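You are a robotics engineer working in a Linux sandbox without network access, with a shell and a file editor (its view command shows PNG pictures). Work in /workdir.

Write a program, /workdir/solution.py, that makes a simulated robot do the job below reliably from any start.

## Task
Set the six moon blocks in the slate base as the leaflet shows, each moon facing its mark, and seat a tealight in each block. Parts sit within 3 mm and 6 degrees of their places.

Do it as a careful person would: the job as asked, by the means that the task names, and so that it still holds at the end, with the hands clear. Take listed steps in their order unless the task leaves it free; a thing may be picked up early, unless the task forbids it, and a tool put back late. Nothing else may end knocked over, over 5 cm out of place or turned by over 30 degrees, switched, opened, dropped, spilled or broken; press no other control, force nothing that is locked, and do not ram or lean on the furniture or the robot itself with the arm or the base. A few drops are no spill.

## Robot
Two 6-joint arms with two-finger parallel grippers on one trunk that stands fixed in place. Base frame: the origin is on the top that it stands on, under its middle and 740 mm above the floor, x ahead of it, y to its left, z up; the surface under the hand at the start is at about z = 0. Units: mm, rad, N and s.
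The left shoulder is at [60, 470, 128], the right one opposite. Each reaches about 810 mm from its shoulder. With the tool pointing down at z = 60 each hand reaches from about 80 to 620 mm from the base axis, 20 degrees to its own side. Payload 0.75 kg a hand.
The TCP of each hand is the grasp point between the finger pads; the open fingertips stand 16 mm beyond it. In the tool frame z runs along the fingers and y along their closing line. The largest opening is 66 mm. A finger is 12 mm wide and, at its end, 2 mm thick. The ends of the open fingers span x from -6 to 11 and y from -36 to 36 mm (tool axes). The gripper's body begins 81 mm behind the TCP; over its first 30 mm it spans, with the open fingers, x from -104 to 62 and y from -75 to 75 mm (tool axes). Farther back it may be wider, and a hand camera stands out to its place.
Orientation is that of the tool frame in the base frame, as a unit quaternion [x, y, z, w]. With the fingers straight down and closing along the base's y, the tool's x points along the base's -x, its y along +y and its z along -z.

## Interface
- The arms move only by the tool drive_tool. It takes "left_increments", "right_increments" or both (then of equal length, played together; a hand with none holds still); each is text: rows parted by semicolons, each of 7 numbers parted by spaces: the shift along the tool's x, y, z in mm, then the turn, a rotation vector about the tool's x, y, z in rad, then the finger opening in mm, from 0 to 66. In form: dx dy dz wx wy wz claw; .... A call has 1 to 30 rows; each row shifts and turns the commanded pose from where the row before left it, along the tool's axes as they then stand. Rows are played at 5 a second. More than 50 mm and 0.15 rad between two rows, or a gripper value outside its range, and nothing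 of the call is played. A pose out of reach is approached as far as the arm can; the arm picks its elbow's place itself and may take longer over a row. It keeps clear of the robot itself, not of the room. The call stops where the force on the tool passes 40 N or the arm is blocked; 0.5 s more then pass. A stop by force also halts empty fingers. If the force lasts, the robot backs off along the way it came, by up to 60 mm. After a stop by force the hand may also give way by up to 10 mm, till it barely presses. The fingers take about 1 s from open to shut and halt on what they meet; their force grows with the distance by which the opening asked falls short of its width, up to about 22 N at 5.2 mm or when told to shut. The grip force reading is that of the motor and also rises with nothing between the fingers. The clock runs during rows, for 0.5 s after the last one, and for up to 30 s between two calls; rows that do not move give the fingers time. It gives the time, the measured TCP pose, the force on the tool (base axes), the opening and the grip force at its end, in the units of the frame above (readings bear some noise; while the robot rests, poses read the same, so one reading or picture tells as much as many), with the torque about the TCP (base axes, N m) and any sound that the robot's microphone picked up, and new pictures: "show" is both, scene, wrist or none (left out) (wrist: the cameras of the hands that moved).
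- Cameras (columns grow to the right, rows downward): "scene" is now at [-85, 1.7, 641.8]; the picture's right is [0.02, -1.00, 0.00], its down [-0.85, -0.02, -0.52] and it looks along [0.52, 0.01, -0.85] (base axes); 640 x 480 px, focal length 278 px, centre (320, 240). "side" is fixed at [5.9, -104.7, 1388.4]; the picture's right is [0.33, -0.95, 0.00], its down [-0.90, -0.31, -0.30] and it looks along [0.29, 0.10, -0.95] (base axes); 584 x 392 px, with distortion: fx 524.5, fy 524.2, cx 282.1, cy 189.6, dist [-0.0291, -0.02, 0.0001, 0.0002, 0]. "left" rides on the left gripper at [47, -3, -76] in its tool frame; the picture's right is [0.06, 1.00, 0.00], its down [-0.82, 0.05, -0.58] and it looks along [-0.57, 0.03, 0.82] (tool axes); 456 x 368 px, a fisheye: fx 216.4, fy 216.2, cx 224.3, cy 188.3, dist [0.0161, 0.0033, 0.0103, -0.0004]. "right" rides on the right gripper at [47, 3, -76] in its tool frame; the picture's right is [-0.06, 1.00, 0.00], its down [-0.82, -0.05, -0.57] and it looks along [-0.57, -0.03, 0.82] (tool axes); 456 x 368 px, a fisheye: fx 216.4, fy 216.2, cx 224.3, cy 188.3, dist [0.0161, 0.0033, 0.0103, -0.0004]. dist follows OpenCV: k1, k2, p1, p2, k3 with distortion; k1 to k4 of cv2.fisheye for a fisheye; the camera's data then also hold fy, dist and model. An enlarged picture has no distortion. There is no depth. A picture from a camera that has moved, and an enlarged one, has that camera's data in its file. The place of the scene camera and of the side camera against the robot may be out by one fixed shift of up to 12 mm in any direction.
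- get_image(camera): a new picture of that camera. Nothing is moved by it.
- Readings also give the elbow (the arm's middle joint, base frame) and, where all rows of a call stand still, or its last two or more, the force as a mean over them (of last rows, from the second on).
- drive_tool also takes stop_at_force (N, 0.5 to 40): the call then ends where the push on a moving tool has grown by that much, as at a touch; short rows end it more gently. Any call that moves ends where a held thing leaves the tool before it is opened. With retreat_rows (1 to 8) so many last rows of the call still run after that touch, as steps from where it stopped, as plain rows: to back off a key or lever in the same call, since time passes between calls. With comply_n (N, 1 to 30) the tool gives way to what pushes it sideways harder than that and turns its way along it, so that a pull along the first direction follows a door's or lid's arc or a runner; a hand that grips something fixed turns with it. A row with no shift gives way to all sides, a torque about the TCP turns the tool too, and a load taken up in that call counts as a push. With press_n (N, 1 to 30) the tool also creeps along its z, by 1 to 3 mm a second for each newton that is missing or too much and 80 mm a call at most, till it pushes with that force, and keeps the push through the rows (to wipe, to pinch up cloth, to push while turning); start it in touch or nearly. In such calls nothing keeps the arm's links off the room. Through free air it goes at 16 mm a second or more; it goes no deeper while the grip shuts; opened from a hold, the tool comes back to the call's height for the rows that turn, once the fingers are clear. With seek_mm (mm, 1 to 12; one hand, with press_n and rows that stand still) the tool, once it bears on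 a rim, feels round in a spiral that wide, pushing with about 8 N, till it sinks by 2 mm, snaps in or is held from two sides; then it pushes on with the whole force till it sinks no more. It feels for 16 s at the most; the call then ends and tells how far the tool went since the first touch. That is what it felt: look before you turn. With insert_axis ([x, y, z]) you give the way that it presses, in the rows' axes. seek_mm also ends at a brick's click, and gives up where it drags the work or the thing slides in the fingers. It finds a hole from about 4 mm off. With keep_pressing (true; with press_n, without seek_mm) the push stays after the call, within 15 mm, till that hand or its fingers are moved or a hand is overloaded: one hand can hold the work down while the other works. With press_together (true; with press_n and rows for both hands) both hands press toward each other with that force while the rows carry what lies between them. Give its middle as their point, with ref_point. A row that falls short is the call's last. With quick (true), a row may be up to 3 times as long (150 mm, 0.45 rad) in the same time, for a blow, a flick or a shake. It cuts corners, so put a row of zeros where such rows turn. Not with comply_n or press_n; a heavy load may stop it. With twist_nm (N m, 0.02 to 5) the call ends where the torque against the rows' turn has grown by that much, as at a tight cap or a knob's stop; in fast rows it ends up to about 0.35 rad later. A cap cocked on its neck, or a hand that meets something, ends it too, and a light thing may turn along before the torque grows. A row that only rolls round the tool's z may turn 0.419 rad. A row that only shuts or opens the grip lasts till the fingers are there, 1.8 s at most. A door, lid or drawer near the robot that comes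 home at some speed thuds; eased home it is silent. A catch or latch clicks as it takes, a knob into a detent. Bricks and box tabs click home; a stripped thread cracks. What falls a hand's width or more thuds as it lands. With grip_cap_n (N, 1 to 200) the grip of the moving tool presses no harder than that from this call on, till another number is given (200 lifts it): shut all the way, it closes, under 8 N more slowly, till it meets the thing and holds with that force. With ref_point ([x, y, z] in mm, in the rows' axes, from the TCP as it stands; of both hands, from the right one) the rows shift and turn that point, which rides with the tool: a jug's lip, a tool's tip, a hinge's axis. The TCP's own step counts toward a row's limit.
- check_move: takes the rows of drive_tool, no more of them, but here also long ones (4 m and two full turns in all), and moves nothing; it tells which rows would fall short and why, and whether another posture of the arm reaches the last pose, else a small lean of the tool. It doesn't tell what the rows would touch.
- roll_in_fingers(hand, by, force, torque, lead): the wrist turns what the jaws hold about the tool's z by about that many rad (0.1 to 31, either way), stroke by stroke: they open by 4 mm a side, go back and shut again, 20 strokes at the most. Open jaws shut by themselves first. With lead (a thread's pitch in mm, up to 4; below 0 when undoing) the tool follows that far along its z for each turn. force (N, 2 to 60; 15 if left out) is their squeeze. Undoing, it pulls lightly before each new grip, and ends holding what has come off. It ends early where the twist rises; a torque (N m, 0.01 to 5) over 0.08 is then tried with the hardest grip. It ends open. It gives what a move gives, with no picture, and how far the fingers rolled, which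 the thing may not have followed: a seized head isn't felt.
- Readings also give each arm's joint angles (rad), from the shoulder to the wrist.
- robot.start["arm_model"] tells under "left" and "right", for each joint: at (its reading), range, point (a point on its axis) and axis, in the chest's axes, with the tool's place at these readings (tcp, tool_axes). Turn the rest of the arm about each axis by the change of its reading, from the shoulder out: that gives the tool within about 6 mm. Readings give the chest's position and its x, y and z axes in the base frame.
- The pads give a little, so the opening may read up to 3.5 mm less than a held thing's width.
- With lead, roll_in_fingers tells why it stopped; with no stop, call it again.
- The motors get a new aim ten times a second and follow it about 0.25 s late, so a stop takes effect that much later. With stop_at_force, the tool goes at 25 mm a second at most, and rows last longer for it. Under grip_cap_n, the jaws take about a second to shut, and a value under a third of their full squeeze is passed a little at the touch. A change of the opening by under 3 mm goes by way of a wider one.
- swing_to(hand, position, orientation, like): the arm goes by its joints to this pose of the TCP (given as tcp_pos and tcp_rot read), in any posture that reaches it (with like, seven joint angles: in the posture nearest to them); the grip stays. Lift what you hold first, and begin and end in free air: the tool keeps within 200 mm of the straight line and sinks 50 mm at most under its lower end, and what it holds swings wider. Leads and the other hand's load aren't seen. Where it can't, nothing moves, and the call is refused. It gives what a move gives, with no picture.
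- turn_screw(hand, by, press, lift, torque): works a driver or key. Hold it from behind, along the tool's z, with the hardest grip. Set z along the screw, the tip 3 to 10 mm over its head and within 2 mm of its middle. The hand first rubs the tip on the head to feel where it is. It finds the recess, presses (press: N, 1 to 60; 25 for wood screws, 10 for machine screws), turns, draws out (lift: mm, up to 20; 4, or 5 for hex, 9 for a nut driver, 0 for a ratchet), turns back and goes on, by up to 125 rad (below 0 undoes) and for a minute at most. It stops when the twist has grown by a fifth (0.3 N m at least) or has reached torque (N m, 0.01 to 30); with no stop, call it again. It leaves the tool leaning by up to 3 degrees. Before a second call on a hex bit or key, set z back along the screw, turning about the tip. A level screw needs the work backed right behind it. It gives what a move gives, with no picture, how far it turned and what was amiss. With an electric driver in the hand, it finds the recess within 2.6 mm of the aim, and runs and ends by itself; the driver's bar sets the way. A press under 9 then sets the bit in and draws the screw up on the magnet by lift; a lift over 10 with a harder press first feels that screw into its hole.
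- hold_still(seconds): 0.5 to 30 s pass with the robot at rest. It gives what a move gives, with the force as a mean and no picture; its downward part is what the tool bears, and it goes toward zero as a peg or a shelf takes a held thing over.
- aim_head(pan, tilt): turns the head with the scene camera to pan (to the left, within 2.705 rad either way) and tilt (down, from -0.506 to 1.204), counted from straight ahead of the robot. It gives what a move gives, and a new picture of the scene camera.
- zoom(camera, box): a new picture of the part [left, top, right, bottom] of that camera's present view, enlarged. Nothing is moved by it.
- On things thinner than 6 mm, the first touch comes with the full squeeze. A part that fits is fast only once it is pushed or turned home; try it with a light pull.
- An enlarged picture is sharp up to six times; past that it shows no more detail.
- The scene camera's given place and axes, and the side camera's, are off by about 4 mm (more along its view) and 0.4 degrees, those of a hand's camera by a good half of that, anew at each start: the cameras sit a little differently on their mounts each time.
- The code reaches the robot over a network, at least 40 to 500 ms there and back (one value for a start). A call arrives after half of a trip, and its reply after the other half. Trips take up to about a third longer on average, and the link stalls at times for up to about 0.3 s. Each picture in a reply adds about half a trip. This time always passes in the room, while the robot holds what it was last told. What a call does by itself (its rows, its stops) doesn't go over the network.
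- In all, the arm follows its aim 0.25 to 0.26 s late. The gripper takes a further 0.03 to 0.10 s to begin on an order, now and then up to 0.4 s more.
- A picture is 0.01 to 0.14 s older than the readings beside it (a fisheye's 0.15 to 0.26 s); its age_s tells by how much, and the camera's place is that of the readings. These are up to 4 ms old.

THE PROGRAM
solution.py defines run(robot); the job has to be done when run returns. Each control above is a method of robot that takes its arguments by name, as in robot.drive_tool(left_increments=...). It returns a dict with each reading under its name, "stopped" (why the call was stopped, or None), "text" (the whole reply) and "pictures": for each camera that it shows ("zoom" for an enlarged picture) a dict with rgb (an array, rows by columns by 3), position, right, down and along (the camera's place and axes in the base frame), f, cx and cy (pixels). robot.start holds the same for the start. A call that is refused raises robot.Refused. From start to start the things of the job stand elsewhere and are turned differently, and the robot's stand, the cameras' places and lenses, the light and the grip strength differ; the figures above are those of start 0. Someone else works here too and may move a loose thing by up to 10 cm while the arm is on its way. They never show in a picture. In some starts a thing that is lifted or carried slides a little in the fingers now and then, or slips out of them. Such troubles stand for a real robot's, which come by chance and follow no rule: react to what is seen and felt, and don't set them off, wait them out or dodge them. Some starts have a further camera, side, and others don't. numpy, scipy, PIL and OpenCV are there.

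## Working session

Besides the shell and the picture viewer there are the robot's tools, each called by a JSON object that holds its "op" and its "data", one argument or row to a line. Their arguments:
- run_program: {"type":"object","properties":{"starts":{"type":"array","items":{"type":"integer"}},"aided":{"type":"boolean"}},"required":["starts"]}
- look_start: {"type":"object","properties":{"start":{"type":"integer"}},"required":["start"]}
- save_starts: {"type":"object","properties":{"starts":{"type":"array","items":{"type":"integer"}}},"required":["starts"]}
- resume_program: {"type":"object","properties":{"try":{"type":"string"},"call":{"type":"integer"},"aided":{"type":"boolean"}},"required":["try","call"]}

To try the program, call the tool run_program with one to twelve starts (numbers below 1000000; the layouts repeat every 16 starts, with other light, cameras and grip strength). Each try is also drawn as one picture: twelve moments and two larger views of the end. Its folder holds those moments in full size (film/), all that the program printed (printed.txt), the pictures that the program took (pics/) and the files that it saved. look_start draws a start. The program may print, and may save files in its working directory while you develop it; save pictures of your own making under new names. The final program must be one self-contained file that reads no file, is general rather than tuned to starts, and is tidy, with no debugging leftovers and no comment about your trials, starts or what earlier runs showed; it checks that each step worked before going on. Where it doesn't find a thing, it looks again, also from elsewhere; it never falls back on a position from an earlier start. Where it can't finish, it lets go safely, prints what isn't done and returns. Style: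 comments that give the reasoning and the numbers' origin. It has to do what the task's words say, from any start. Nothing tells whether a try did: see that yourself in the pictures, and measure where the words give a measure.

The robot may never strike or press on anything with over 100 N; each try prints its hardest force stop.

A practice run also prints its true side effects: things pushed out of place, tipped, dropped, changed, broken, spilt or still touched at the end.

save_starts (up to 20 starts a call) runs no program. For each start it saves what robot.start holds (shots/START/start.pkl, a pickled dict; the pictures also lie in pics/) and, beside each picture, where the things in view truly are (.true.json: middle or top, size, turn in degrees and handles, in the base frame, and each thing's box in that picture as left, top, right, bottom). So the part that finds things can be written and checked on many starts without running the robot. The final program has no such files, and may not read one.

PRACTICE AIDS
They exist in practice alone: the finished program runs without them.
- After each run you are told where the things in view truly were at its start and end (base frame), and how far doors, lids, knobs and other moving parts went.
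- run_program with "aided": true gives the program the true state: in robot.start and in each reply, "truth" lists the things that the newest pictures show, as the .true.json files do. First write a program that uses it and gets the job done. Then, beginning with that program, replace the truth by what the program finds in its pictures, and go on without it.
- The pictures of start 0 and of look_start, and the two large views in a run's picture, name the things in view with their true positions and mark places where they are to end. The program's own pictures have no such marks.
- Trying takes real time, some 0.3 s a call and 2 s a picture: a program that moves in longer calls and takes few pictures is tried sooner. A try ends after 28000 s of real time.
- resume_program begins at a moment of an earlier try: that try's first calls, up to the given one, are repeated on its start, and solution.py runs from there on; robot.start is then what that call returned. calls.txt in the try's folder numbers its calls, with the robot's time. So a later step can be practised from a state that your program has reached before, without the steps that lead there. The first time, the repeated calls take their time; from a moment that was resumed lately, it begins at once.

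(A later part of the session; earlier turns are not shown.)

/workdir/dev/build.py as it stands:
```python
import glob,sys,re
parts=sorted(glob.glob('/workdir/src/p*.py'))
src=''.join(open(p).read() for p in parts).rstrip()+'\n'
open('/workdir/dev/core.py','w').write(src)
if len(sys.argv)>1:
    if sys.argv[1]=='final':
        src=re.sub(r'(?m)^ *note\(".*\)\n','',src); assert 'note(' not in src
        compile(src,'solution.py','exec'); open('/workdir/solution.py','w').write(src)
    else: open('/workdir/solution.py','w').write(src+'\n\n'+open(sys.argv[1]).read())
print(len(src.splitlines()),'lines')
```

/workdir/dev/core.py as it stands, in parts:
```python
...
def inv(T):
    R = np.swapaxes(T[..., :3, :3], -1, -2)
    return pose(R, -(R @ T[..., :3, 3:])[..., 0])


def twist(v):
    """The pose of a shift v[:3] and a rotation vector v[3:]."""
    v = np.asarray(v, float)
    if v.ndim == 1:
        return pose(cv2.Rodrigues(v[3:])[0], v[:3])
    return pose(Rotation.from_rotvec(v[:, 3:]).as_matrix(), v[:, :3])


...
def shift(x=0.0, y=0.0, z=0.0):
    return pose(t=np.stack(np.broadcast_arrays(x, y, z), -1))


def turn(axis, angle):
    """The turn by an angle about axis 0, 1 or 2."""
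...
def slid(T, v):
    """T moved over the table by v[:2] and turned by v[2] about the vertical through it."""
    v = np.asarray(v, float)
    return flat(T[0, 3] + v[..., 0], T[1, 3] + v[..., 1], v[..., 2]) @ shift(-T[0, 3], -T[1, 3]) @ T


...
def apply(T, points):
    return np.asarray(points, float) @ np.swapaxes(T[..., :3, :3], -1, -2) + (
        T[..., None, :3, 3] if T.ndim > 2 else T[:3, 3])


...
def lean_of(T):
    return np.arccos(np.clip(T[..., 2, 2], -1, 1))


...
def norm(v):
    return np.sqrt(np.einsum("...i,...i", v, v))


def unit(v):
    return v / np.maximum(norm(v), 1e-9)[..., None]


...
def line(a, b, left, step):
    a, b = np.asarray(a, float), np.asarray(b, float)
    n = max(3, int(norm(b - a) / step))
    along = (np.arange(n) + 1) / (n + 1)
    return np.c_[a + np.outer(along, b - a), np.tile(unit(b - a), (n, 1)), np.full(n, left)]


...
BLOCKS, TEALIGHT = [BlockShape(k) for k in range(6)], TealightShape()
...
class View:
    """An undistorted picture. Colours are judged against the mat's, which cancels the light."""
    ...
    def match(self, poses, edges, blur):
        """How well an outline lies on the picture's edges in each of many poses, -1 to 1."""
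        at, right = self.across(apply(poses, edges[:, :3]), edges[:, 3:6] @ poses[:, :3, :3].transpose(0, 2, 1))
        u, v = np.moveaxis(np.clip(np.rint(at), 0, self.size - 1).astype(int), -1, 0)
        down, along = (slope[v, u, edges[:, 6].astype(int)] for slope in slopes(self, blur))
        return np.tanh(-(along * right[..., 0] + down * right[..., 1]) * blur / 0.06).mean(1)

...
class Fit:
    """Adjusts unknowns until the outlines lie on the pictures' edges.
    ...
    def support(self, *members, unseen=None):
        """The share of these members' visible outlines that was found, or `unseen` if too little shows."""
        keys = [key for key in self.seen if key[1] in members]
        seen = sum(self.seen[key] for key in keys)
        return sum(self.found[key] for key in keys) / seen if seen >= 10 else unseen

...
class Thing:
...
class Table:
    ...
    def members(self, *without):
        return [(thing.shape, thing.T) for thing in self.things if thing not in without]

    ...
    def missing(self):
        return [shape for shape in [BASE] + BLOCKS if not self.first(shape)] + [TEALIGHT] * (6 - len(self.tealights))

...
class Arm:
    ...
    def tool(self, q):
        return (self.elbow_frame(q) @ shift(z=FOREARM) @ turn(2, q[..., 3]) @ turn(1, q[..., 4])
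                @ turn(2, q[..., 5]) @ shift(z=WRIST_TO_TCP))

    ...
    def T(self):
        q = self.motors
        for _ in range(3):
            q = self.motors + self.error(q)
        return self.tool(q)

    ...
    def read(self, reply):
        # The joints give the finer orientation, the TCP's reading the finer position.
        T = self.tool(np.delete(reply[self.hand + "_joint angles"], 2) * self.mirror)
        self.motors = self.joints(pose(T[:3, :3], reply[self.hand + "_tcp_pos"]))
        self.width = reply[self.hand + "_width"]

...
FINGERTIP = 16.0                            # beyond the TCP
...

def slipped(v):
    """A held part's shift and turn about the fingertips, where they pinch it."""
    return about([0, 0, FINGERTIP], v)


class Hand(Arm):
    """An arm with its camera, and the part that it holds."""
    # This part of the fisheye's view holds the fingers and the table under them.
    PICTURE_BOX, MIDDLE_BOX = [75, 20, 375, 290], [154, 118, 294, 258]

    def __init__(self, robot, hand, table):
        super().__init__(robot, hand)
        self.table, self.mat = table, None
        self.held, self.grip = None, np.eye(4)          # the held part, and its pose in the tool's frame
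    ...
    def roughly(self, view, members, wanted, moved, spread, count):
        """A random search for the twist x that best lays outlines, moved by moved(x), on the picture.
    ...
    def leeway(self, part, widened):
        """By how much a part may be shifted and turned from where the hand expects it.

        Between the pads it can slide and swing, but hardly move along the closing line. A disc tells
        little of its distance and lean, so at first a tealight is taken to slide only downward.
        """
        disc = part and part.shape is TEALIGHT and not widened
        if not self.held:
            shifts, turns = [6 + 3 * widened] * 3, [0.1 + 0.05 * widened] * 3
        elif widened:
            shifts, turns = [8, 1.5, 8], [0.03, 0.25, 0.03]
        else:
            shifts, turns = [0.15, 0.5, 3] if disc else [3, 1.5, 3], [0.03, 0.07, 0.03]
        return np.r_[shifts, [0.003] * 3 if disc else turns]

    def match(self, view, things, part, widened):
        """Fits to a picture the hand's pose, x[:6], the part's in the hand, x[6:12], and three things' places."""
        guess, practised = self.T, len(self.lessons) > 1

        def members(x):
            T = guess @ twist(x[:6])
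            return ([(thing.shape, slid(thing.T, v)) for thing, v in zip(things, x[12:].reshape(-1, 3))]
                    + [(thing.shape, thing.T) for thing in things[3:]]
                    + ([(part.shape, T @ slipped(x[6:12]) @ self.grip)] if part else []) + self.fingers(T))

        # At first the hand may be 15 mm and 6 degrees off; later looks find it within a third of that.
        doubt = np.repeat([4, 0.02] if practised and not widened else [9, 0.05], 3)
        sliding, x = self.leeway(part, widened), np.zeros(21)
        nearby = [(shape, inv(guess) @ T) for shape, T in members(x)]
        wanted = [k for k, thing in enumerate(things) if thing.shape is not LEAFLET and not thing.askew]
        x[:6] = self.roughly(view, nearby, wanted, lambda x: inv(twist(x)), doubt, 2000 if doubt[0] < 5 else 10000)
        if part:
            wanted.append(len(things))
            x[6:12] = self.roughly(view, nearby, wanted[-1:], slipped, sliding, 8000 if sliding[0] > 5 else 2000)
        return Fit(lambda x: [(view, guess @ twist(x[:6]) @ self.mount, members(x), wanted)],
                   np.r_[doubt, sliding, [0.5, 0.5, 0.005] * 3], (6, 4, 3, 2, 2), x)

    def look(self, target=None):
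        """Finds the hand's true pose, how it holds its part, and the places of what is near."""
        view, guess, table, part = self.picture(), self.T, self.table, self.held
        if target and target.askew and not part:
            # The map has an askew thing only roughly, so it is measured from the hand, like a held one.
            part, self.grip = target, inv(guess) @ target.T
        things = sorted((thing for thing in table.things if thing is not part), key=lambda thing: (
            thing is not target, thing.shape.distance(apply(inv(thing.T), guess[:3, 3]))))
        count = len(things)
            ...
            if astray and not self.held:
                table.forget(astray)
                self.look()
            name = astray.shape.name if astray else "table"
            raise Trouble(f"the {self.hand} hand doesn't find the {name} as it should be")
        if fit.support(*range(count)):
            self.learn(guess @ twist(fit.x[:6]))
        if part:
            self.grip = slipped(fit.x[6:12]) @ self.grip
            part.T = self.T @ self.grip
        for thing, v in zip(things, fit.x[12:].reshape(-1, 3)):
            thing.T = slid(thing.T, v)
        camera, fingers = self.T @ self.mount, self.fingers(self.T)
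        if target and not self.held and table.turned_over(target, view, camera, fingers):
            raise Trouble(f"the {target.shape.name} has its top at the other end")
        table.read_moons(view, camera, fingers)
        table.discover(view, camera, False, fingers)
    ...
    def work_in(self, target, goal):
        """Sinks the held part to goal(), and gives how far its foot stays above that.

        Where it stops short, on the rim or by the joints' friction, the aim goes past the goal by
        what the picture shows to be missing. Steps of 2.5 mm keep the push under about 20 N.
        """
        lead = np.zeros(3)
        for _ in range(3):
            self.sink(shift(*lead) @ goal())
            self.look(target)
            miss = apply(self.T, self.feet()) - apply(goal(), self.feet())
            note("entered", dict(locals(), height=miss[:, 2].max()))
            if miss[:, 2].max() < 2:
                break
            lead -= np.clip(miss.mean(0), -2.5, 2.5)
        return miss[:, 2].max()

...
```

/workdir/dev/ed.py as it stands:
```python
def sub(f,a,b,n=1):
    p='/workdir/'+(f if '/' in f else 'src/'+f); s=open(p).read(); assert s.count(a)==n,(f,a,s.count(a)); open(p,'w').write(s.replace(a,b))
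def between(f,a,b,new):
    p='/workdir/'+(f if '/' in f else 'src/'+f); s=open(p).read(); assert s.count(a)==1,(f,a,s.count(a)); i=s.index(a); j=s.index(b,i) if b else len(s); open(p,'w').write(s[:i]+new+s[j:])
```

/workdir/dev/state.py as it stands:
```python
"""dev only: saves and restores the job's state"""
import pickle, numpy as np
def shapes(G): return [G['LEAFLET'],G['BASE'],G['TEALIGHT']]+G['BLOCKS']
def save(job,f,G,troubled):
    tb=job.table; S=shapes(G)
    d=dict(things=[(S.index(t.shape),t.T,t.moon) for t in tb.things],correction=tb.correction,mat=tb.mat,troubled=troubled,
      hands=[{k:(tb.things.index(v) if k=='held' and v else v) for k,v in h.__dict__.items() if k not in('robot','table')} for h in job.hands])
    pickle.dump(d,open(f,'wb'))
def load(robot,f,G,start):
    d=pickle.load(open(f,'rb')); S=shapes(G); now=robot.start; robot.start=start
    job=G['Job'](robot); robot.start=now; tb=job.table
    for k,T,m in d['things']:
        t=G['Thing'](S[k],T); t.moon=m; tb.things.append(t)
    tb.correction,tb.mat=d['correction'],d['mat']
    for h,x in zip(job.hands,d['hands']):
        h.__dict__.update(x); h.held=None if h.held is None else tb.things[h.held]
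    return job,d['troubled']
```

View /tmp/a.png

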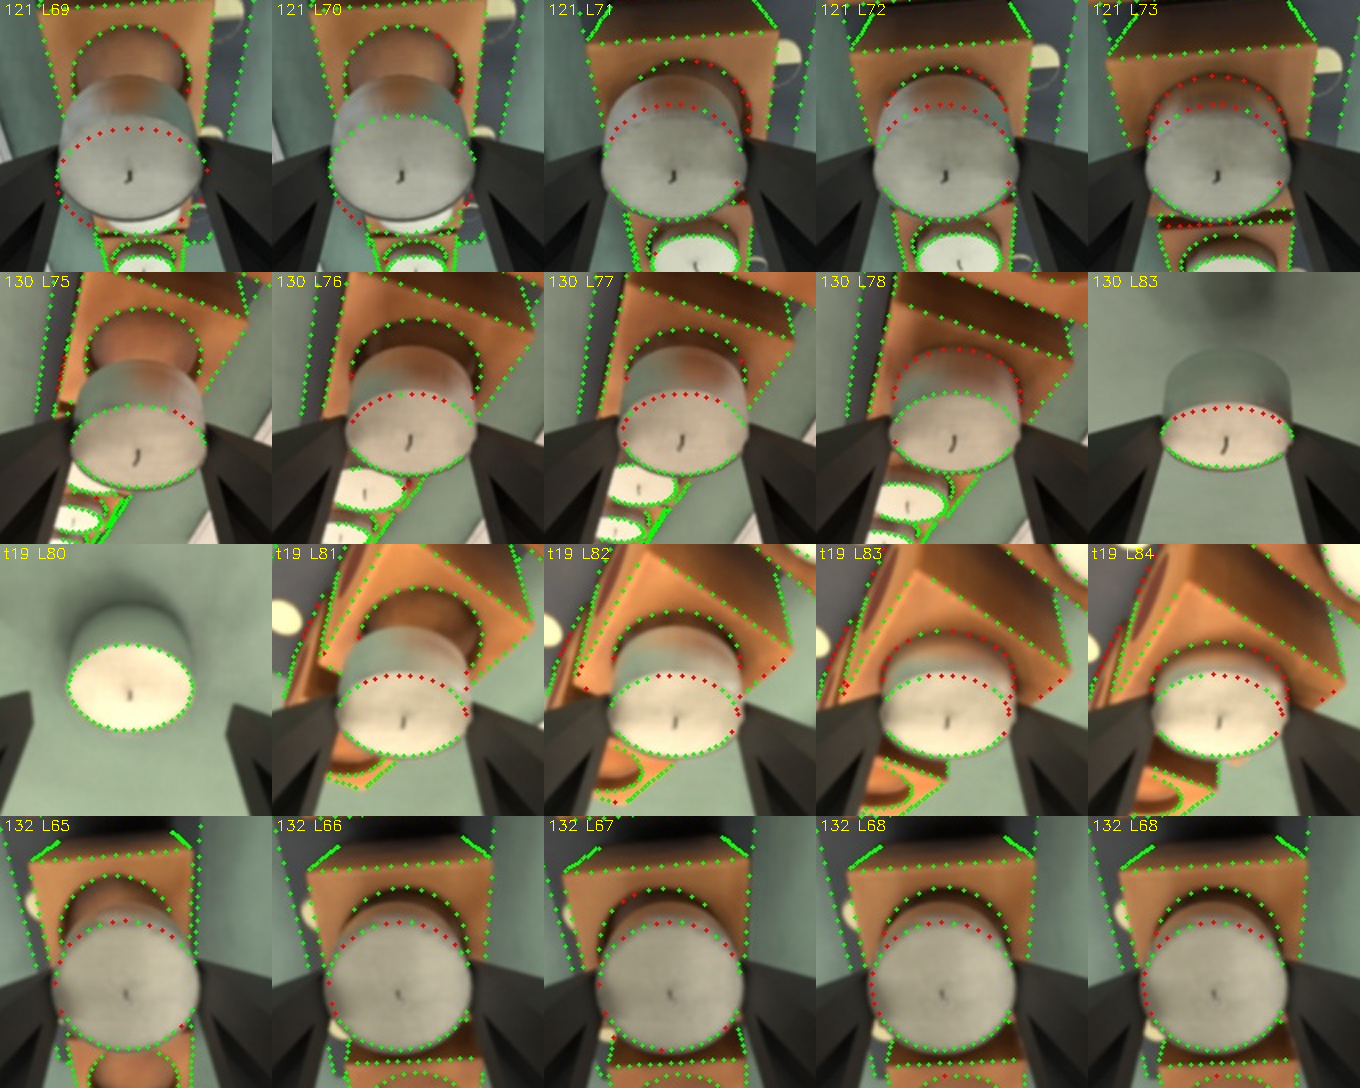

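```bash
cd /workdir; export OMP_NUM_THREADS=1; cat > /tmp/s1.py <<'EOF'
import sys,pickle,os; sys.path.insert(0,'/workdir/dev')
import core; from core import *
import state
np.set_printoptions(precision=1,suppress=True,linewidth=200)
S=state.shapes(vars(core))
for run in sys.argv[1:]:
    K=pickle.load(open('runs/%s/looks.pkl'%run,'rb')); want={k['call']:k for k in K}
    f=open('runs/%s/log.pkl'%run,'rb'); n=-1; prev=None
    while True:
        try: e=pickle.load(f); n+=1
        except EOFError: break
        k=want.get(n)
        if k and k['held'] is not None and k['held'] is not False and 'truth' in e[2]:
            sh=S[k['held']]; T=k['guess']@twist(k['x'][:6]); P=T@slipped(k['x'][6:12])@k['grip']; mid=apply(P,sh.middle)
            tr=[t for t in e[2]['truth'] if t['name'].split()[-1] in sh.name]
            if not tr: continue
            t=min(tr,key=lambda t:norm(np.array(t['centre'])-mid))
            big=np.abs(k['x'][6:9]).max()>2.5 or np.abs(k['x'][9:12]).max()>.06
            if big or (sh is TEALIGHT and run=='017_start19'): print(run,'L',k['n'],sh.name,'x',np.r_[k['x'][6:9],np.degrees(k['x'][9:12])],'truth-est',t['centre']-mid,'tilt true',t.get('tilt'),'est %.1f'%np.degrees(lean_of(P)),'down in tool',-T[2,:3]*10, 'BIG' if big else '')
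EOF
python3 /tmp/s1.py 017_start19 017_start17 017_start22 017_start25 017_start30 017_start31 016_start0 016_start12 016_start2 016_start4 016_start5 016_start9; grep -h WIDE runs/02[12]*/notes.txt | grep held | cut -c1-200
```

```text
017_start19 L 56 tealight x [-0.1  0.2  1.4 -0.   0.1  0. ] truth-est [-0.6  3.6  0.5] tilt true 1 est 0.6 down in tool [ 0.1 -0.1 10. ] 
017_start19 L 57 tealight x [ 0.2  0.  -1.6 -0.  -0.  -0. ] truth-est [-1.1  3.  -1.6] tilt true 0 est 0.1 down in tool [-0.  -0.1 10. ] 
017_start19 L 58 tealight x [-0.  -0.   1.3 -0.   0.   0. ] truth-est [-1.2  3.6 -0.4] tilt true 0 est 0.0 down in tool [-0.  -0.1 10. ] 
017_start19 L 62 tealight x [-0.1  0.   0.1  0.   0.1 -0. ] truth-est [-1.   3.6 -0.1] tilt true 0 est 0.7 down in tool [-0.1  0.  10. ] 
017_start19 L 63 tealight x [-0.1 -0.1 -0.   0.   0.1 -0. ] truth-est [-1.2  3.3 -0.5] tilt true 1 est 0.5 down in tool [ 0.1  0.  10. ] 
017_start19 L 64 tealight x [0.  0.1 0.1 0.  0.  0. ] truth-est [-0.2  3.7 -0.2] tilt true 0 est 0.4 down in tool [ 0.1  0.  10. ] 
017_start19 L 68 tealight x [ 0.1  0.1  6.8 -0.  -0.   0. ] truth-est [-0.8  2.3  0.6] tilt true 0 est 0.6 down in tool [-0.1 -0.1 10. ] BIG
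017_start19 L 69 tealight x [ 0.  0.  0. -0.  0. -0.] truth-est [-0.7  2.2  0.1] tilt true 1 est 0.5 down in tool [ 0.   0.1 10. ] 
017_start19 L 70 tealight x [ 0.  0.  0.  0.  0. -0.] truth-est [-0.2  2.9  0.3] tilt true 1 est 0.6 down in tool [ 0.   0.1 10. ] 
017_start19 L 74 tealight x [-0.  -0.3  0.5 -0.   0.  -0. ] truth-est [-1.9  3.6 -0.5] tilt true 1 est 0.7 down in tool [-1.3 -0.1  9.9] 
017_start19 L 75 tealight x [ 0.2  0.1 -1.4  0.  -0.1  0. ] truth-est [-1.   3.  -2.5] tilt true 1 est 0.9 down in tool [-1.2  0.   9.9] 
017_start19 L 76 tealight x [ 0.1 -0.1  0.4  0.  -0.   0. ] truth-est [-1.8  3.2 -1.9] tilt true 0 est 0.5 down in tool [-1.5  0.   9.9] 
017_start19 L 77 tealight x [ 0.1  0.3  0.7  0.  -0.   0. ] truth-est [-1.2  3.4 -1.2] tilt true 1 est 0.8 down in tool [-1.5  0.1  9.9] 
017_start19 L 78 tealight x [ 0.1  0.  -0.  -0.  -0.  -0. ] truth-est [-1.1  3.2 -0.5] tilt true 1 est 0.8 down in tool [-1.5  0.1  9.9] 
017_start19 L 81 tealight x [ 0.1 -0.2  6.4 -0.  -0.   0. ] truth-est [-1.2  5.   0.7] tilt true 0 est 0.6 down in tool [ 3.9 -0.   9.2] BIG
017_start19 L 82 tealight x [ 0.1 -0.2 -0.  -0.1 -0.1  0. ] truth-est [-1.5  4.6  0.2] tilt true 1 est 0.5 down in tool [3.9 0.  9.2] 
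017_start19 L 83 tealight x [ 0.1 -0.1 -0.4 -0.  -0.   0. ] truth-est [-1.6  5.5  0.7] tilt true 1 est 0.5 down in tool [3.9 0.  9.2] 
017_start19 L 84 tealight x [ 0.1  0.  -0.1 -0.  -0.1  0. ] truth-est [-1.7  4.8  0. ] tilt true 1 est 0.3 down in tool [3.9 0.1 9.2] 
017_start19 L 87 tealight x [ 0.1 -0.1  0.6 -0.  -0.   0. ] truth-est [-0.7  3.2  1. ] tilt true 0 est 0.7 down in tool [ 1.5 -0.   9.9] 
017_start19 L 88 tealight x [ 0.1  0.1 -0.2 -0.  -0.   0. ] truth-est [-1.2  2.1  0. ] tilt true 0 est 0.2 down in tool [ 1.4 -0.1  9.9] 
017_start19 L 89 tealight x [ 0.  -0.  -0.1 -0.  -0.   0. ] truth-est [-1.1  2.6 -0.4] tilt true 0 est 0.3 down in tool [ 1.4 -0.1  9.9] 
017_start22 L 13 thin crescent block x [ 15.9  -0.9   2.1  -0.3 -24.3  -0.1] truth-est [-7.1 20.4 -8.1] tilt true 12 est 23.8 down in tool [ 4.  -0.5  9.2] BIG
017_start25 L 11 thin crescent block x [-1.1  0.1  5.2 -0.1 -1.9  0. ] truth-est [ 0.6  5.4 -0.4] tilt true 2 est 2.4 down in tool [-2.7 -0.   9.6] BIG
017_start25 L 45 full moon block x [ 0.8  0.2  5.1 -0.   2.6 -0.1] truth-est [0.9 5.5 0.2] tilt true 2 est 2.0 down in tool [-1.2  0.2  9.9] BIG
017_start25 L 48 full moon block x [ 0.3 -0.2  4.8  0.3 -0.9  0. ] truth-est [0.6 5.8 0.9] tilt true 1 est 0.3 down in tool [ 0.  0. 10.] BIG
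017_start30 L 8 thin crescent block x [-1.6 -0.1  3.1 -0.1 -1.   0.3] truth-est [ 2.8  0.6 -0.5] tilt true 1 est 2.0 down in tool [-3.8 -0.   9.2] BIG
017_start30 L 13 wide crescent block x [ 1.3 -0.   5.1  0.   0.6  0.4] truth-est [3.2 1.3 0.2] tilt true 2 est 1.7 down in tool [ 1.2 -0.   9.9] BIG
017_start30 L 54 tealight x [ 0.2  0.1  6.6 -0.  -0.1  0. ] truth-est [4.  0.5 0.1] tilt true 1 est 0.8 down in tool [ 0.   0.2 10. ] BIG
017_start30 L 65 tealight x [-0.1  0.2  4.5 -0.   0.1  0. ] truth-est [5.1 1.  0.2] tilt true 1 est 1.1 down in tool [-0.2 -0.2 10. ] BIG
017_start31 L 49 full moon block x [ 0.7 -0.1  3.  -0.1  0.3  0.1] truth-est [-1.3 -0.7 -2.3] tilt true 1 est 0.9 down in tool [ 2.7 -0.1  9.6] BIG
017_start31 L 52 full moon block x [ 0.2 -0.2  6.1 -0.1  0.6  0.4] truth-est [-1.3 -0.2  1.1] tilt true 1 est 1.4 down in tool [-0.1  0.  10. ] BIG
017_start31 L 78 tealight x [ 0.2  0.3  2.7  0.  -0.1 -0. ] truth-est [-1.2 -1.7  1.8] tilt true 0 est 0.2 down in tool [1.4 0.1 9.9] BIG
016_start0 L 67 tealight x [ 3.9 -0.4 -5.8  1.1 16.   0.3] truth-est [-1.5  9.2 -1.9] tilt true 0 est 16.7 down in tool [-4.   0.   9.2] BIG
016_start12 L 20 wide crescent block x [-3.1 -0.  22.3 -0.2  2.1 -0.6] truth-est [-0.6  7.4 -0.2] tilt true 3 est 2.6 down in tool [-0.1 -0.1 10. ] BIG
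016_start12 L 32 half moon block x [ 0.9  0.1  6.3  0.1 -2.4 -0.1] truth-est [-0.4  7.  -0.2] tilt true 3 est 2.6 down in tool [ 1.4 -0.1  9.9] BIG
016_start12 L 89 tealight x [ 0.1  0.   3.5  0.  -0.1 -0. ] truth-est [0.4 6.9 1.1] tilt true 0 est 0.2 down in tool [ 1.5 -0.   9.9] BIG
016_start2 L 49 full moon block x [-0.1  0.1  4.4 -0.1 -3.7 -0. ] truth-est [4.  3.  0.7] tilt true 3 est 3.0 down in tool [ 1.2 -0.   9.9] BIG
016_start2 L 77 tealight x [ 2.8  0.5 -2.1  0.4 -7.6 -0.1] truth-est [ 7.1  4.2 -1.3] tilt true 1 est 7.6 down in tool [3.9 0.  9.2] BIG
016_start9 L 57 tealight x [ 1.3  0.3 -2.3 -0.3  4.6 -0.1] truth-est [ 2.2  8.7 -3.9] tilt true 2 est 6.5 down in tool [-3.1 -0.3  9.5] BIG
  L49 t411.3 l WIDE at [129.  -0.  91.] dT [ 0.2 -0.1  2.9  0.1 -0.   0. ] sup 171/171  held 1.00 [13.5 -0.6 22.1 -0.1 -0.4 -2.3] 
  L70 t557.7 r WIDE at [358. -89. 118.] dT [-0.  -1.1  0.2  0.7 -0.2 -0.1] sup 233/246 tgt 0.94 [-0.   0.1  0. ] held 0.84 [-0.9  0.4 -4.4 -0.9 -8.7  0.2] 
  L80 t500.2 l WIDE at [430.  53. 104.] dT [-0.3  0.6  0.7  0.7  0.1 -0.2] sup 270/289 tgt 0.92 [-0.7 -0.1 -0.1] held 0.94 [ 1.3 -0.2 -5.5  0.4 13.  -0.2] 
  L82 t504.0 l WIDE at [431.  44. 101.] dT [ 0.  -0.9 -0.5 -0.6 -0.1  0.1] sup 233/283 tgt 0.37 [ 0.2 -0.1 -0. ] held 0.86 [ 5.2 -0.8 -5.5 -1.  -9.9  0.5] 
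```

```bash
cd /workdir; export OMP_NUM_THREADS=1; cp dev/core.py /tmp/core_old.py; python3 - <<'EOF'
import sys; sys.path.insert(0,'dev')
from ed import *
between('p5_hand.py','def slipped(v):','class Hand(Arm)','''def slipped(tool, v):
    """A part's shift and turn about the fingertips, which pinch it; v[2] is down along the pads, as it slides."""
    pinch = shift(z=FINGERTIP) @ turn(1, np.arctan2(-tool[2, 0], -tool[2, 2]))
    return pinch @ twist(v) @ inv(pinch)


''')
sub('p5_hand.py','T @ slipped(x[6:12]) @ self.grip','T @ slipped(guess, x[6:12]) @ self.grip')
between('p5_hand.py','''        if part:
            wanted.append(len(things))''','''    def look(self''','''        starts = [x]
        if part:
            # An edge behind the part can mislead the search, so the fit also starts from no slip at all.
            wanted.append(len(things))
            slip = self.roughly(view, nearby, wanted[-1:], functools.partial(slipped, guess), sliding,
                                8000 if sliding[0] > 5 else 2000)
            starts.append(np.r_[x[:6], slip, x[12:]])
        return max((Fit(lambda x: [(view, guess @ twist(x[:6]) @ self.mount, members(x), wanted)],
                        np.r_[doubt, sliding, [0.5, 0.5, 0.005] * 3], (6, 4, 3, 2, 2), start) for start in starts),
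                   key=lambda fit: fit.merit)

''')
sub('p5_hand.py','self.grip = slipped(fit.x[6:12]) @ self.grip','self.grip = slipped(guess, fit.x[6:12]) @ self.grip')
sub('p5_hand.py','''        what the picture shows to be missing. Steps of 2.5 mm keep the push under about 20 N.
''','''        what the picture shows to be missing. Steps of 2.5 mm keep the push under about 20 N.
        A part that is over 3 mm to the side is not dragged along, as that could tip a block.
''')
sub('p5_hand.py','''            if miss[:, 2].max() < 2:
                break''','''            if miss[:, 2].max() < 2 or norm(miss.mean(0)[:2]) > 3:
                break''')
EOF
python3 dev/build.py; cat > /tmp/s2.py <<'EOF'
import sys,pickle,os,importlib; sys.path[:0]=['/workdir/dev','/tmp']
import numpy as np
core=importlib.import_module(sys.argv[1]); globals().update({k:v for k,v in vars(core).items() if k[0]!='_'})
import state
core.note=lambda *a:None
np.set_printoptions(precision=1,suppress=True,linewidth=200)
S=state.shapes(vars(core))
class H(Hand):
    T=None
    def __init__(s): s.lessons=[0,0]; s.table=type('t',(),{'rng':np.random.default_rng(0)})
out=[]
for run in sys.argv[3:]:
    K=pickle.load(open('runs/%s/looks.pkl'%run,'rb')); want={}
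    for k in K: want.setdefault(k['call'],k)
    f=open('runs/%s/log.pkl'%run,'rb'); n=-1; grip=None; h=H()
    while True:
        try: e=pickle.load(f); n+=1
        except EOFError: break
        k=want.get(n)
        if not k: continue
        if k['held'] is None or k['held'] is False or S[k['held']] is not TEALIGHT: grip=None; continue
        sh=S[k['held']]; h.T=k['guess']; h.mount=k['mount']; h.width=k['width']; h.grip=k['grip'] if grip is None else grip; h.held=Thing(sh,None)
        v=View(e[2]['pictures']['zoom'],k['mat']); things=[Thing(S[i],T) for i,T in k['things']]
        for w in False,True:
            fit=h.match(v,things,h.held,w); sup=fit.support(len(things),unseen=0)
            if sup>=.6: break
        grip=(slipped(fit.x[6:12]) if sys.argv[1]=='core_old' else slipped(h.T,fit.x[6:12]))@h.grip
        P=h.T@twist(fit.x[:6])@grip; mid=apply(P,sh.middle)
        tr=[t for t in e[2].get('truth',[]) if 'tea' in t['name']]
        t=min(tr,key=lambda t:norm(np.array(t['centre'])-mid)) if tr else None
        base=[t for t in e[2].get('truth',[]) if 'slate' in t['name']]
        # error of the target block in the map, as the reference
        tb=[u for u in e[2].get('truth',[]) if u['name'].startswith(things[0].shape.name[:-6]) and 'block' in u['name']]
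        ref=tb[0]['centre']-apply(slid(things[0].T,fit.x[12:15]),things[0].shape.middle) if tb and things[0].shape in BLOCKS else None
        out.append(dict(run=run,n=k['n'],w=w,sup=sup,x=fit.x[6:12],err=None if t is None or ref is None else t['centre']-mid-ref,tilt=np.degrees(lean_of(P)),true=t and t.get('tilt')))
pickle.dump(out,open(sys.argv[2],'wb'))
EOF
R="017_start19 017_start17 017_start22 017_start25 017_start30 017_start31 016_start0 016_start12 016_start2 016_start4 016_start5 016_start9 021_start121 022_start130 022_start132 022_start133"
time (python3 /tmp/s2.py core_old /tmp/o.pkl $R & python3 /tmp/s2.py core /tmp/n.pkl $R; wait)
cat > /tmp/s3.py <<'EOF'
import pickle,numpy as np,sys
np.set_printoptions(precision=1,suppress=True,linewidth=200)
O,N=(pickle.load(open(f,'rb')) for f in sys.argv[1:3])
for name,D in ('old',O),('new',N):
    E=np.array([d['err'] for d in D if d['err'] is not None]); l=np.linalg.norm(E[:,:2],axis=1)
    print(name,len(E),'lat rms %.2f max %.2f >1.5: %d'%(np.sqrt((l**2).mean()),l.max(),(l>1.5).sum()),'z rms %.2f'%np.sqrt((E[:,2]**2).mean()),'wide',sum(d['w'] for d in D),'sup<.75',sum(d['sup']<.75 for d in D))
for o,n in zip(O,N):
    bad=lambda d:d['w'] or np.abs(d['x'][:3]).max()>2.5 or (d['err'] is not None and np.linalg.norm(d['err'][:2])>1.8)
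    if bad(o) or bad(n): print(o['run'],o['n'],*['| %s sup %.2f x %s err %s tilt %.0f'%('W' if d['w'] else ' ',d['sup'],d['x'][:3],d['err'],d['tilt']) for d in (o,n)],'true',o['true'])
EOF
python3 /tmp/s3.py /tmp/o.pkl /tmp/n.pkl
```

```text
1895 lines
old 218 lat rms 0.80 max 3.15 >1.5: 6 z rms 0.91 wide 3 sup<.75 24
new 218 lat rms 0.75 max 2.26 >1.5: 5 z rms 0.90 wide 2 sup<.75 9
017_start19 68 |   sup 0.91 x [0.1 0.1 6.8] err [-0.4 -0.5  0.5] tilt 1 |   sup 0.91 x [0.1 0.1 6.8] err [-0.4 -0.5  0.5] tilt 1 true 0
017_start19 81 |   sup 0.73 x [ 0.1 -0.2  6.5] err [-0.7  1.7  0.7] tilt 1 |   sup 0.91 x [0.  0.  4.5] err [ 0.3 -0.5 -0.8] tilt 1 true 0
017_start19 83 |   sup 0.70 x [ 0.1 -0.1 -0.4] err [-1.   3.   0.6] tilt 1 |   sup 0.94 x [ 0.  -0.1 -0.1] err [-0.3  0.9 -0.7] tilt 1 true 1
017_start19 84 |   sup 0.73 x [ 0.1  0.  -0.1] err [-1.1  1.8 -1. ] tilt 0 |   sup 0.94 x [ 0.  0. -0.] err [-0.4 -0.2 -2.2] tilt 0 true 1
017_start30 54 |   sup 0.94 x [0.2 0.1 6.6] err [0.  0.3 0.1] tilt 1 |   sup 0.94 x [0.2 0.1 6.5] err [0.  0.3 0.1] tilt 1 true 1
017_start30 65 |   sup 0.91 x [-0.1  0.2  4.6] err [ 0.2 -0.4  0.2] tilt 1 |   sup 0.94 x [-0.1  0.2  4.7] err [ 0.2 -0.3  0.3] tilt 1 true 1
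017_start31 78 |   sup 0.75 x [0.1 0.2 2.7] err [-0.  -1.   1.9] tilt 0 |   sup 0.88 x [0.2 0.2 2.5] err [ 0.  -0.5  1.6] tilt 0 true 0
016_start0 64 |   sup 0.74 x [0.2 0.3 1.5] err [ 0.8 -0.3  4. ] tilt 1 | W sup 0.89 x [ 2.3  0.2 -4.1] err [-0.   0.9 -0.7] tilt 14 true 1
016_start0 66 |   sup 0.67 x [ 0.1  0.1 -0.3] err [-0.6 -0.1  3.1] tilt 1 |   sup 0.94 x [-0.  -0.1 -0.8] err [-1.9  0.8 -2.4] tilt 14 true 0
016_start0 86 |   sup 0.65 x [-0.   0.3  0.1] err [0.1 1.1 0.7] tilt 0 |   sup 0.92 x [-0.2  0.6  0.3] err [-0.2  1.8  1.6] tilt 0 true 0
016_start12 89 |   sup 0.88 x [0.1 0.  3.5] err [-0.6 -0.1  1.1] tilt 0 |   sup 0.97 x [ 0.1 -0.1  3. ] err [-0.6  0.4  0.6] tilt 0 true 0
016_start5 72 |   sup 0.91 x [-0.  -0.1  1.6] err [ 0.2  0.4 -1.1] tilt 0 |   sup 0.91 x [ 0.  -0.   2.6] err [ 0.3  0.3 -0.9] tilt 0 true 0
016_start5 73 |   sup 0.94 x [ 0.2 -0.  -1.3] err [ 0.3 -0.2 -1.4] tilt 0 |   sup 0.91 x [ 0.   0.  -2.6] err [ 0.3  0.  -2.5] tilt 0 true 0
016_start9 52 |   sup 0.77 x [-0.  -0.2  1.9] err [-0.  -0.4 -0.9] tilt 0 |   sup 0.80 x [ 0.2 -0.   2.6] err [ 0.  -0.6 -0.5] tilt 0 true 1
016_start9 56 |   sup 1.00 x [ 0.2  0.2 -1. ] err [-2.   0.8 -3.3] tilt 2 |   sup 1.00 x [ 0.   0.2 -1.5] err [-2.   1.  -3.8] tilt 2 true 2
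021_start121 69 | W sup 0.81 x [-5.9  1.1  4. ] err None tilt 18 |   sup 1.00 x [0.  0.1 0.3] err None tilt 1 true None
021_start121 71 | W sup 0.84 x [ 9.3 -0.7 -3.2] err None tilt 18 |   sup 0.85 x [ 0.  0. -0.] err None tilt 9 true None
022_start130 53 |   sup 0.91 x [ 0.  -0.1  3.6] err None tilt 0 |   sup 0.94 x [ 0.  -0.1  3.6] err None tilt 0 true None
022_start130 76 |   sup 0.66 x [0.1 0.3 8.2] err None tilt 0 |   sup 0.97 x [ 0.  -0.1  5.4] err None tilt 0 true None
022_start130 79 | W sup 0.94 x [ 1.3 -0.2 -5.5] err None tilt 12 | W sup 0.94 x [ 0.4 -0.1 -1.6] err None tilt 12 true None
022_start130 91 |   sup 0.91 x [ 0.1 -0.   4.1] err None tilt 0 |   sup 1.00 x [-0.  -0.   3.5] err None tilt 0 true None
real	3m23.627s
user	5m46.054s
sys	0m3.684s
```

```bash
cd /workdir; grep -A9 " L63 " runs/016_start0/notes.txt | cut -c1-200;  python3 -c "
import cv2,numpy as np,sys
sys.path.insert(0,'dev'); import pickle
from rec import load
K=pickle.load(open('runs/016_start0/looks.pkl','rb')); log=load('016_start0')
def c(k):
    kk=[x for x in K if x['n']==k][0]
    a=log[kk['call']][2]['pictures']['zoom']['rgb'][150:320,145:315,::-1]; b=cv2.imread('runs/016_start0/look%03d.jpg'%k)[150:320,145:315]
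    return np.vstack([cv2.resize(im,None,fx=2,fy=2,interpolation=cv2.INTER_CUBIC) for im in (a,b)])
cv2.imwrite('/tmp/a.png',np.hstack([c(k) for k in (64,65,66,86)]))"
```

```text
  L63 t524.7 l at [302.  21.  43.] dT [ 0.9 -0.3  0.8 -0.3 -0.4  0.1] sup 114/124 tgt 0.78 [-0.5 -0.1  0. ]  
     line_up off 1.60 [ 0.52 -0.43 17.51] [-0.49  0.14 -0.65] sag [4.0, 6.0, -19.0, -18.0, 6.0, 7.0] F [0.9, -1.7, 3.1]
    gripped w 36.4 grip err [-2.16  0.35 -2.5   0.4   0.12 -0.29]
  L64 t540.2 l at [433.  13. 124.] dT [-1.4  0.4 -0.1  0.7  0.5  0.2] sup 377/405 tgt 1.00 [ 0. -0.  0.] held 0.74 [ 0.2  0.3  1.5  0.  -0.  -0. ] tru-tcp [  4.  -6. -17.]
  L65 t543.4 l at [430.  18. 107.] dT [ 0.5 -0.7  0.2 -0.  -0.1 -0.1] sup 349/387 tgt 0.88 [ 0. -0.  0.] held 0.67 [ 0.2  0.1 -0.2 -0.  -0.  -0. ] tru-tcp [  4.  -7. -17.]
     line_up off 0.67 [-1.59 -0.75 17.52] [-0.03 -0.13 -0.15] sag [0.0, -0.0, 3.0, -3.0, -8.0, -7.0] F [1.1, -1.8, 4.0]
  L66 t546.9 l at [435.  17.  91.] dT [ 0.2 -0.2 -0.1 -0.   0.   0. ] sup 287/340 tgt 0.47 [-0.  -0.6 -0. ] held 0.66 [ 0.1  0.1 -0.2  0.  -0.  -0. ] tru-tcp [  4.  -7. -16.]
  L67 t546.9 l WIDE at [435.  17.  91.] dT [ 0.2 -0.2 -0.1 -0.   0.   0.1] sup 292/339 tgt 0.41 [-0.  -0.6 -0. ] held 0.89 [ 3.9 -0.4 -5.8  1.1 16.   0.3] tru-tcp [  4.  -7. -16.]
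### the gibbous moon block is no longer where it was
-- call 255 t 546.9 missing []
```

View /tmp/a.png

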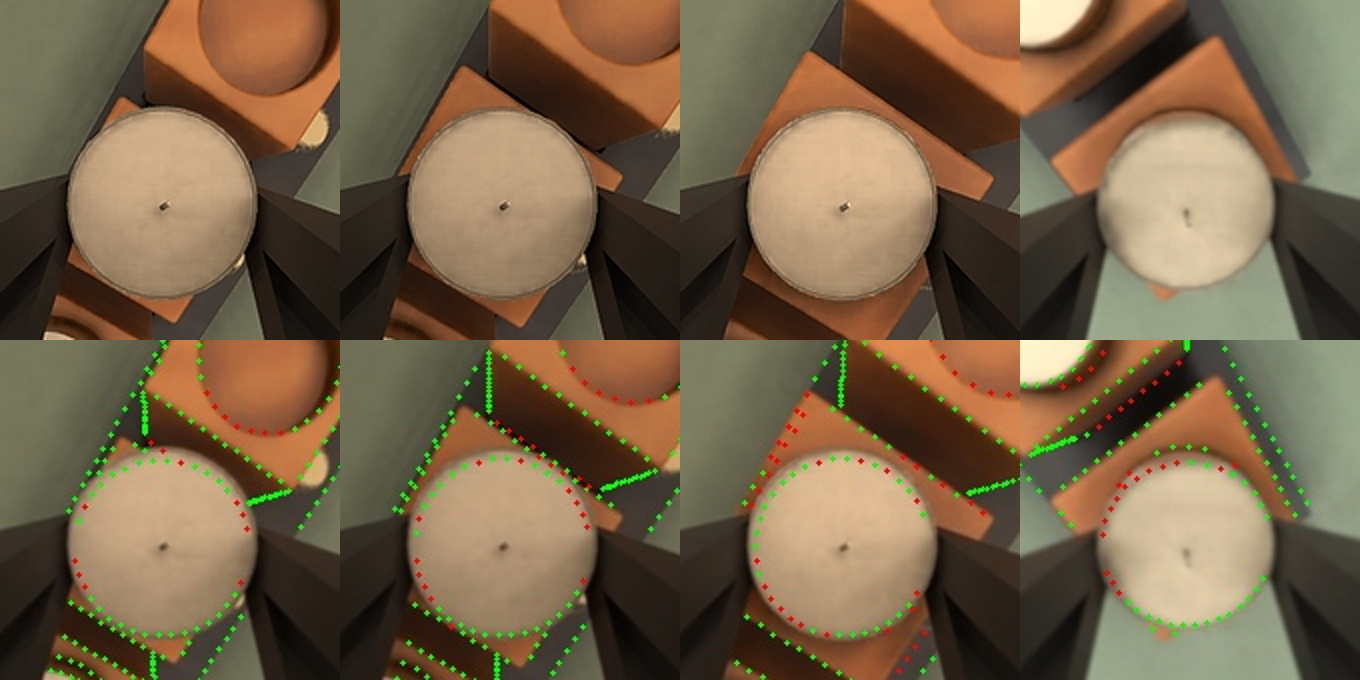

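```bash
cd /workdir; export OMP_NUM_THREADS=1; python3 - <<'EOF'
s=open('/workdir/dev/core.py').read()
a='[0.15, 0.5, 3] if disc'
open('/tmp/core_a.py','w').write(s.replace(a,'[0.3, 0.5, 3] if disc'))
open('/tmp/core_b.py','w').write(s.replace(a,'[0.05 / (0.03 + min(norm(unit((self.T @ self.mount)[:3, 3] - apply(self.T, [0, 0, 8]))[:2]) ** 2, 0.3)), 0.5, 3] if disc'))
EOF
R="017_start19 017_start17 017_start22 017_start25 017_start30 017_start31 016_start0 016_start12 016_start2 016_start4 016_start5 016_start9 021_start121 022_start130 022_start132 022_start133"
(python3 /tmp/s2.py core_a /tmp/a.pkl $R & python3 /tmp/s2.py core_b /tmp/b.pkl $R; wait); python3 /tmp/s3.py /tmp/a.pkl /tmp/b.pkl
```

```text
old 218 lat rms 0.77 max 2.27 >1.5: 6 z rms 1.02 wide 2 sup<.75 8
new 218 lat rms 0.76 max 2.28 >1.5: 5 z rms 0.96 wide 1 sup<.75 9
017_start19 68 |   sup 0.88 x [0.2 0.1 6.6] err [-0.4 -0.4  0.4] tilt 1 |   sup 0.91 x [0.2 0.1 6.7] err [-0.4 -0.5  0.5] tilt 1 true 0
017_start19 81 |   sup 0.88 x [0.1 0.  4.4] err [ 0.3 -0.6 -0.9] tilt 1 |   sup 0.91 x [0.  0.  4.5] err [ 0.3 -0.5 -0.8] tilt 1 true 0
017_start30 54 |   sup 0.97 x [0.4 0.2 6.1] err [ 0.1  0.5 -0.3] tilt 1 |   sup 0.94 x [0.2 0.1 6.4] err [ 0.1  0.4 -0. ] tilt 1 true 1
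017_start30 65 |   sup 0.91 x [-0.2  0.2  4.9] err [ 0.2 -0.2  0.5] tilt 1 |   sup 0.91 x [-0.1  0.2  4.7] err [ 0.2 -0.3  0.4] tilt 1 true 1
016_start0 85 |   sup 0.86 x [-0.6  0.5  2.8] err [0.2 1.8 2.3] tilt 0 |   sup 0.89 x [-0.7  0.5  3. ] err [0.2 1.9 2.4] tilt 0 true 0
016_start0 86 |   sup 0.92 x [-0.1  0.3  0.2] err [-0.1  2.2  2.5] tilt 0 |   sup 0.92 x [-0.1  0.3  0.2] err [-0.   2.2  2.6] tilt 0 true 0
016_start12 89 |   sup 1.00 x [ 0.2 -0.1  2.8] err [-0.5  0.5  0.4] tilt 0 |   sup 0.97 x [ 0.1 -0.1  3. ] err [-0.6  0.4  0.6] tilt 0 true 0
016_start5 72 |   sup 0.91 x [ 0.1 -0.1  2.5] err [ 0.3  0.3 -0.9] tilt 0 |   sup 0.91 x [ 0.2 -0.   2.3] err [ 0.2  0.3 -0.9] tilt 0 true 0
016_start5 73 |   sup 0.91 x [ 0.  -0.  -2.6] err [ 0.3  0.1 -2.5] tilt 0 |   sup 1.00 x [ 0.  -0.1 -2.3] err [ 0.3  0.1 -2.3] tilt 0 true 0
016_start9 56 |   sup 1.00 x [ 0.   0.3 -1.4] err [-2.   1.  -3.8] tilt 2 |   sup 1.00 x [ 0.   0.3 -1.3] err [-2.   1.  -3.8] tilt 2 true 2
022_start130 53 |   sup 0.94 x [ 0.  -0.1  3.6] err None tilt 0 |   sup 0.94 x [ 0.  -0.1  3.6] err None tilt 0 true None
022_start130 76 |   sup 0.97 x [-0.  -0.1  5.4] err None tilt 0 |   sup 0.97 x [ 0.  -0.1  5.4] err None tilt 0 true None
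022_start130 79 |   sup 0.61 x [0.1 0.3 2.3] err None tilt 2 | W sup 0.94 x [ 0.3 -0.1 -1.5] err None tilt 12 true None
022_start130 81 | W sup 0.86 x [ 7.2 -1.3 -6.2] err None tilt 1 |   sup 0.97 x [ 0.1 -0.1 -0.1] err None tilt 11 true None
022_start130 83 | W sup 1.00 x [-6.2  0.7  1.4] err None tilt 2 |   sup 0.64 x [ 0.   0.1 -0.8] err None tilt 1 true None
022_start130 91 |   sup 1.00 x [-0.  -0.   3.5] err None tilt 0 |   sup 1.00 x [-0.  -0.   3.5] err None tilt 0 true None
```

```bash
cd /workdir; export OMP_NUM_THREADS=1; python3 - <<'EOF'
import sys; sys.path.insert(0,'dev')
from ed import *
between('p5_hand.py','''    def leeway(self''','''    def match(self''','''    def leeway(self, part, widened):
        """By how much a part may be shifted and turned from where the hand expects it."""
        disc = part and part.shape is TEALIGHT and not widened
        if not self.held:
            shifts, turns = [6 + 3 * widened] * 3, [0.1 + 0.05 * widened] * 3
        elif disc:
            # A disc tells little of its lean and distance, so at first it is taken to slide just downward.
            # Only a camera right above it can tell that from a shift to the side.
            slant = norm(unit((self.T @ self.mount)[:3, 3] - self.T[:3, 3])[:2])
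            shifts = [max(0.15, 0.05 / (0.03 + slant ** 2)), 0.5, 3]
        else:
            # Between the pads a part can slide and swing, but hardly move along the closing line.
            shifts, turns = ([8, 1.5, 8], [0.03, 0.25, 0.03]) if widened else ([3, 1.5, 3], [0.03, 0.07, 0.03])
        return np.r_[shifts, [0.003] * 3 if disc else turns]

''')
EOF
python3 dev/build.py dev/x_full.py; awk 'length>120' dev/core.py
```

```text
1895 lines
```

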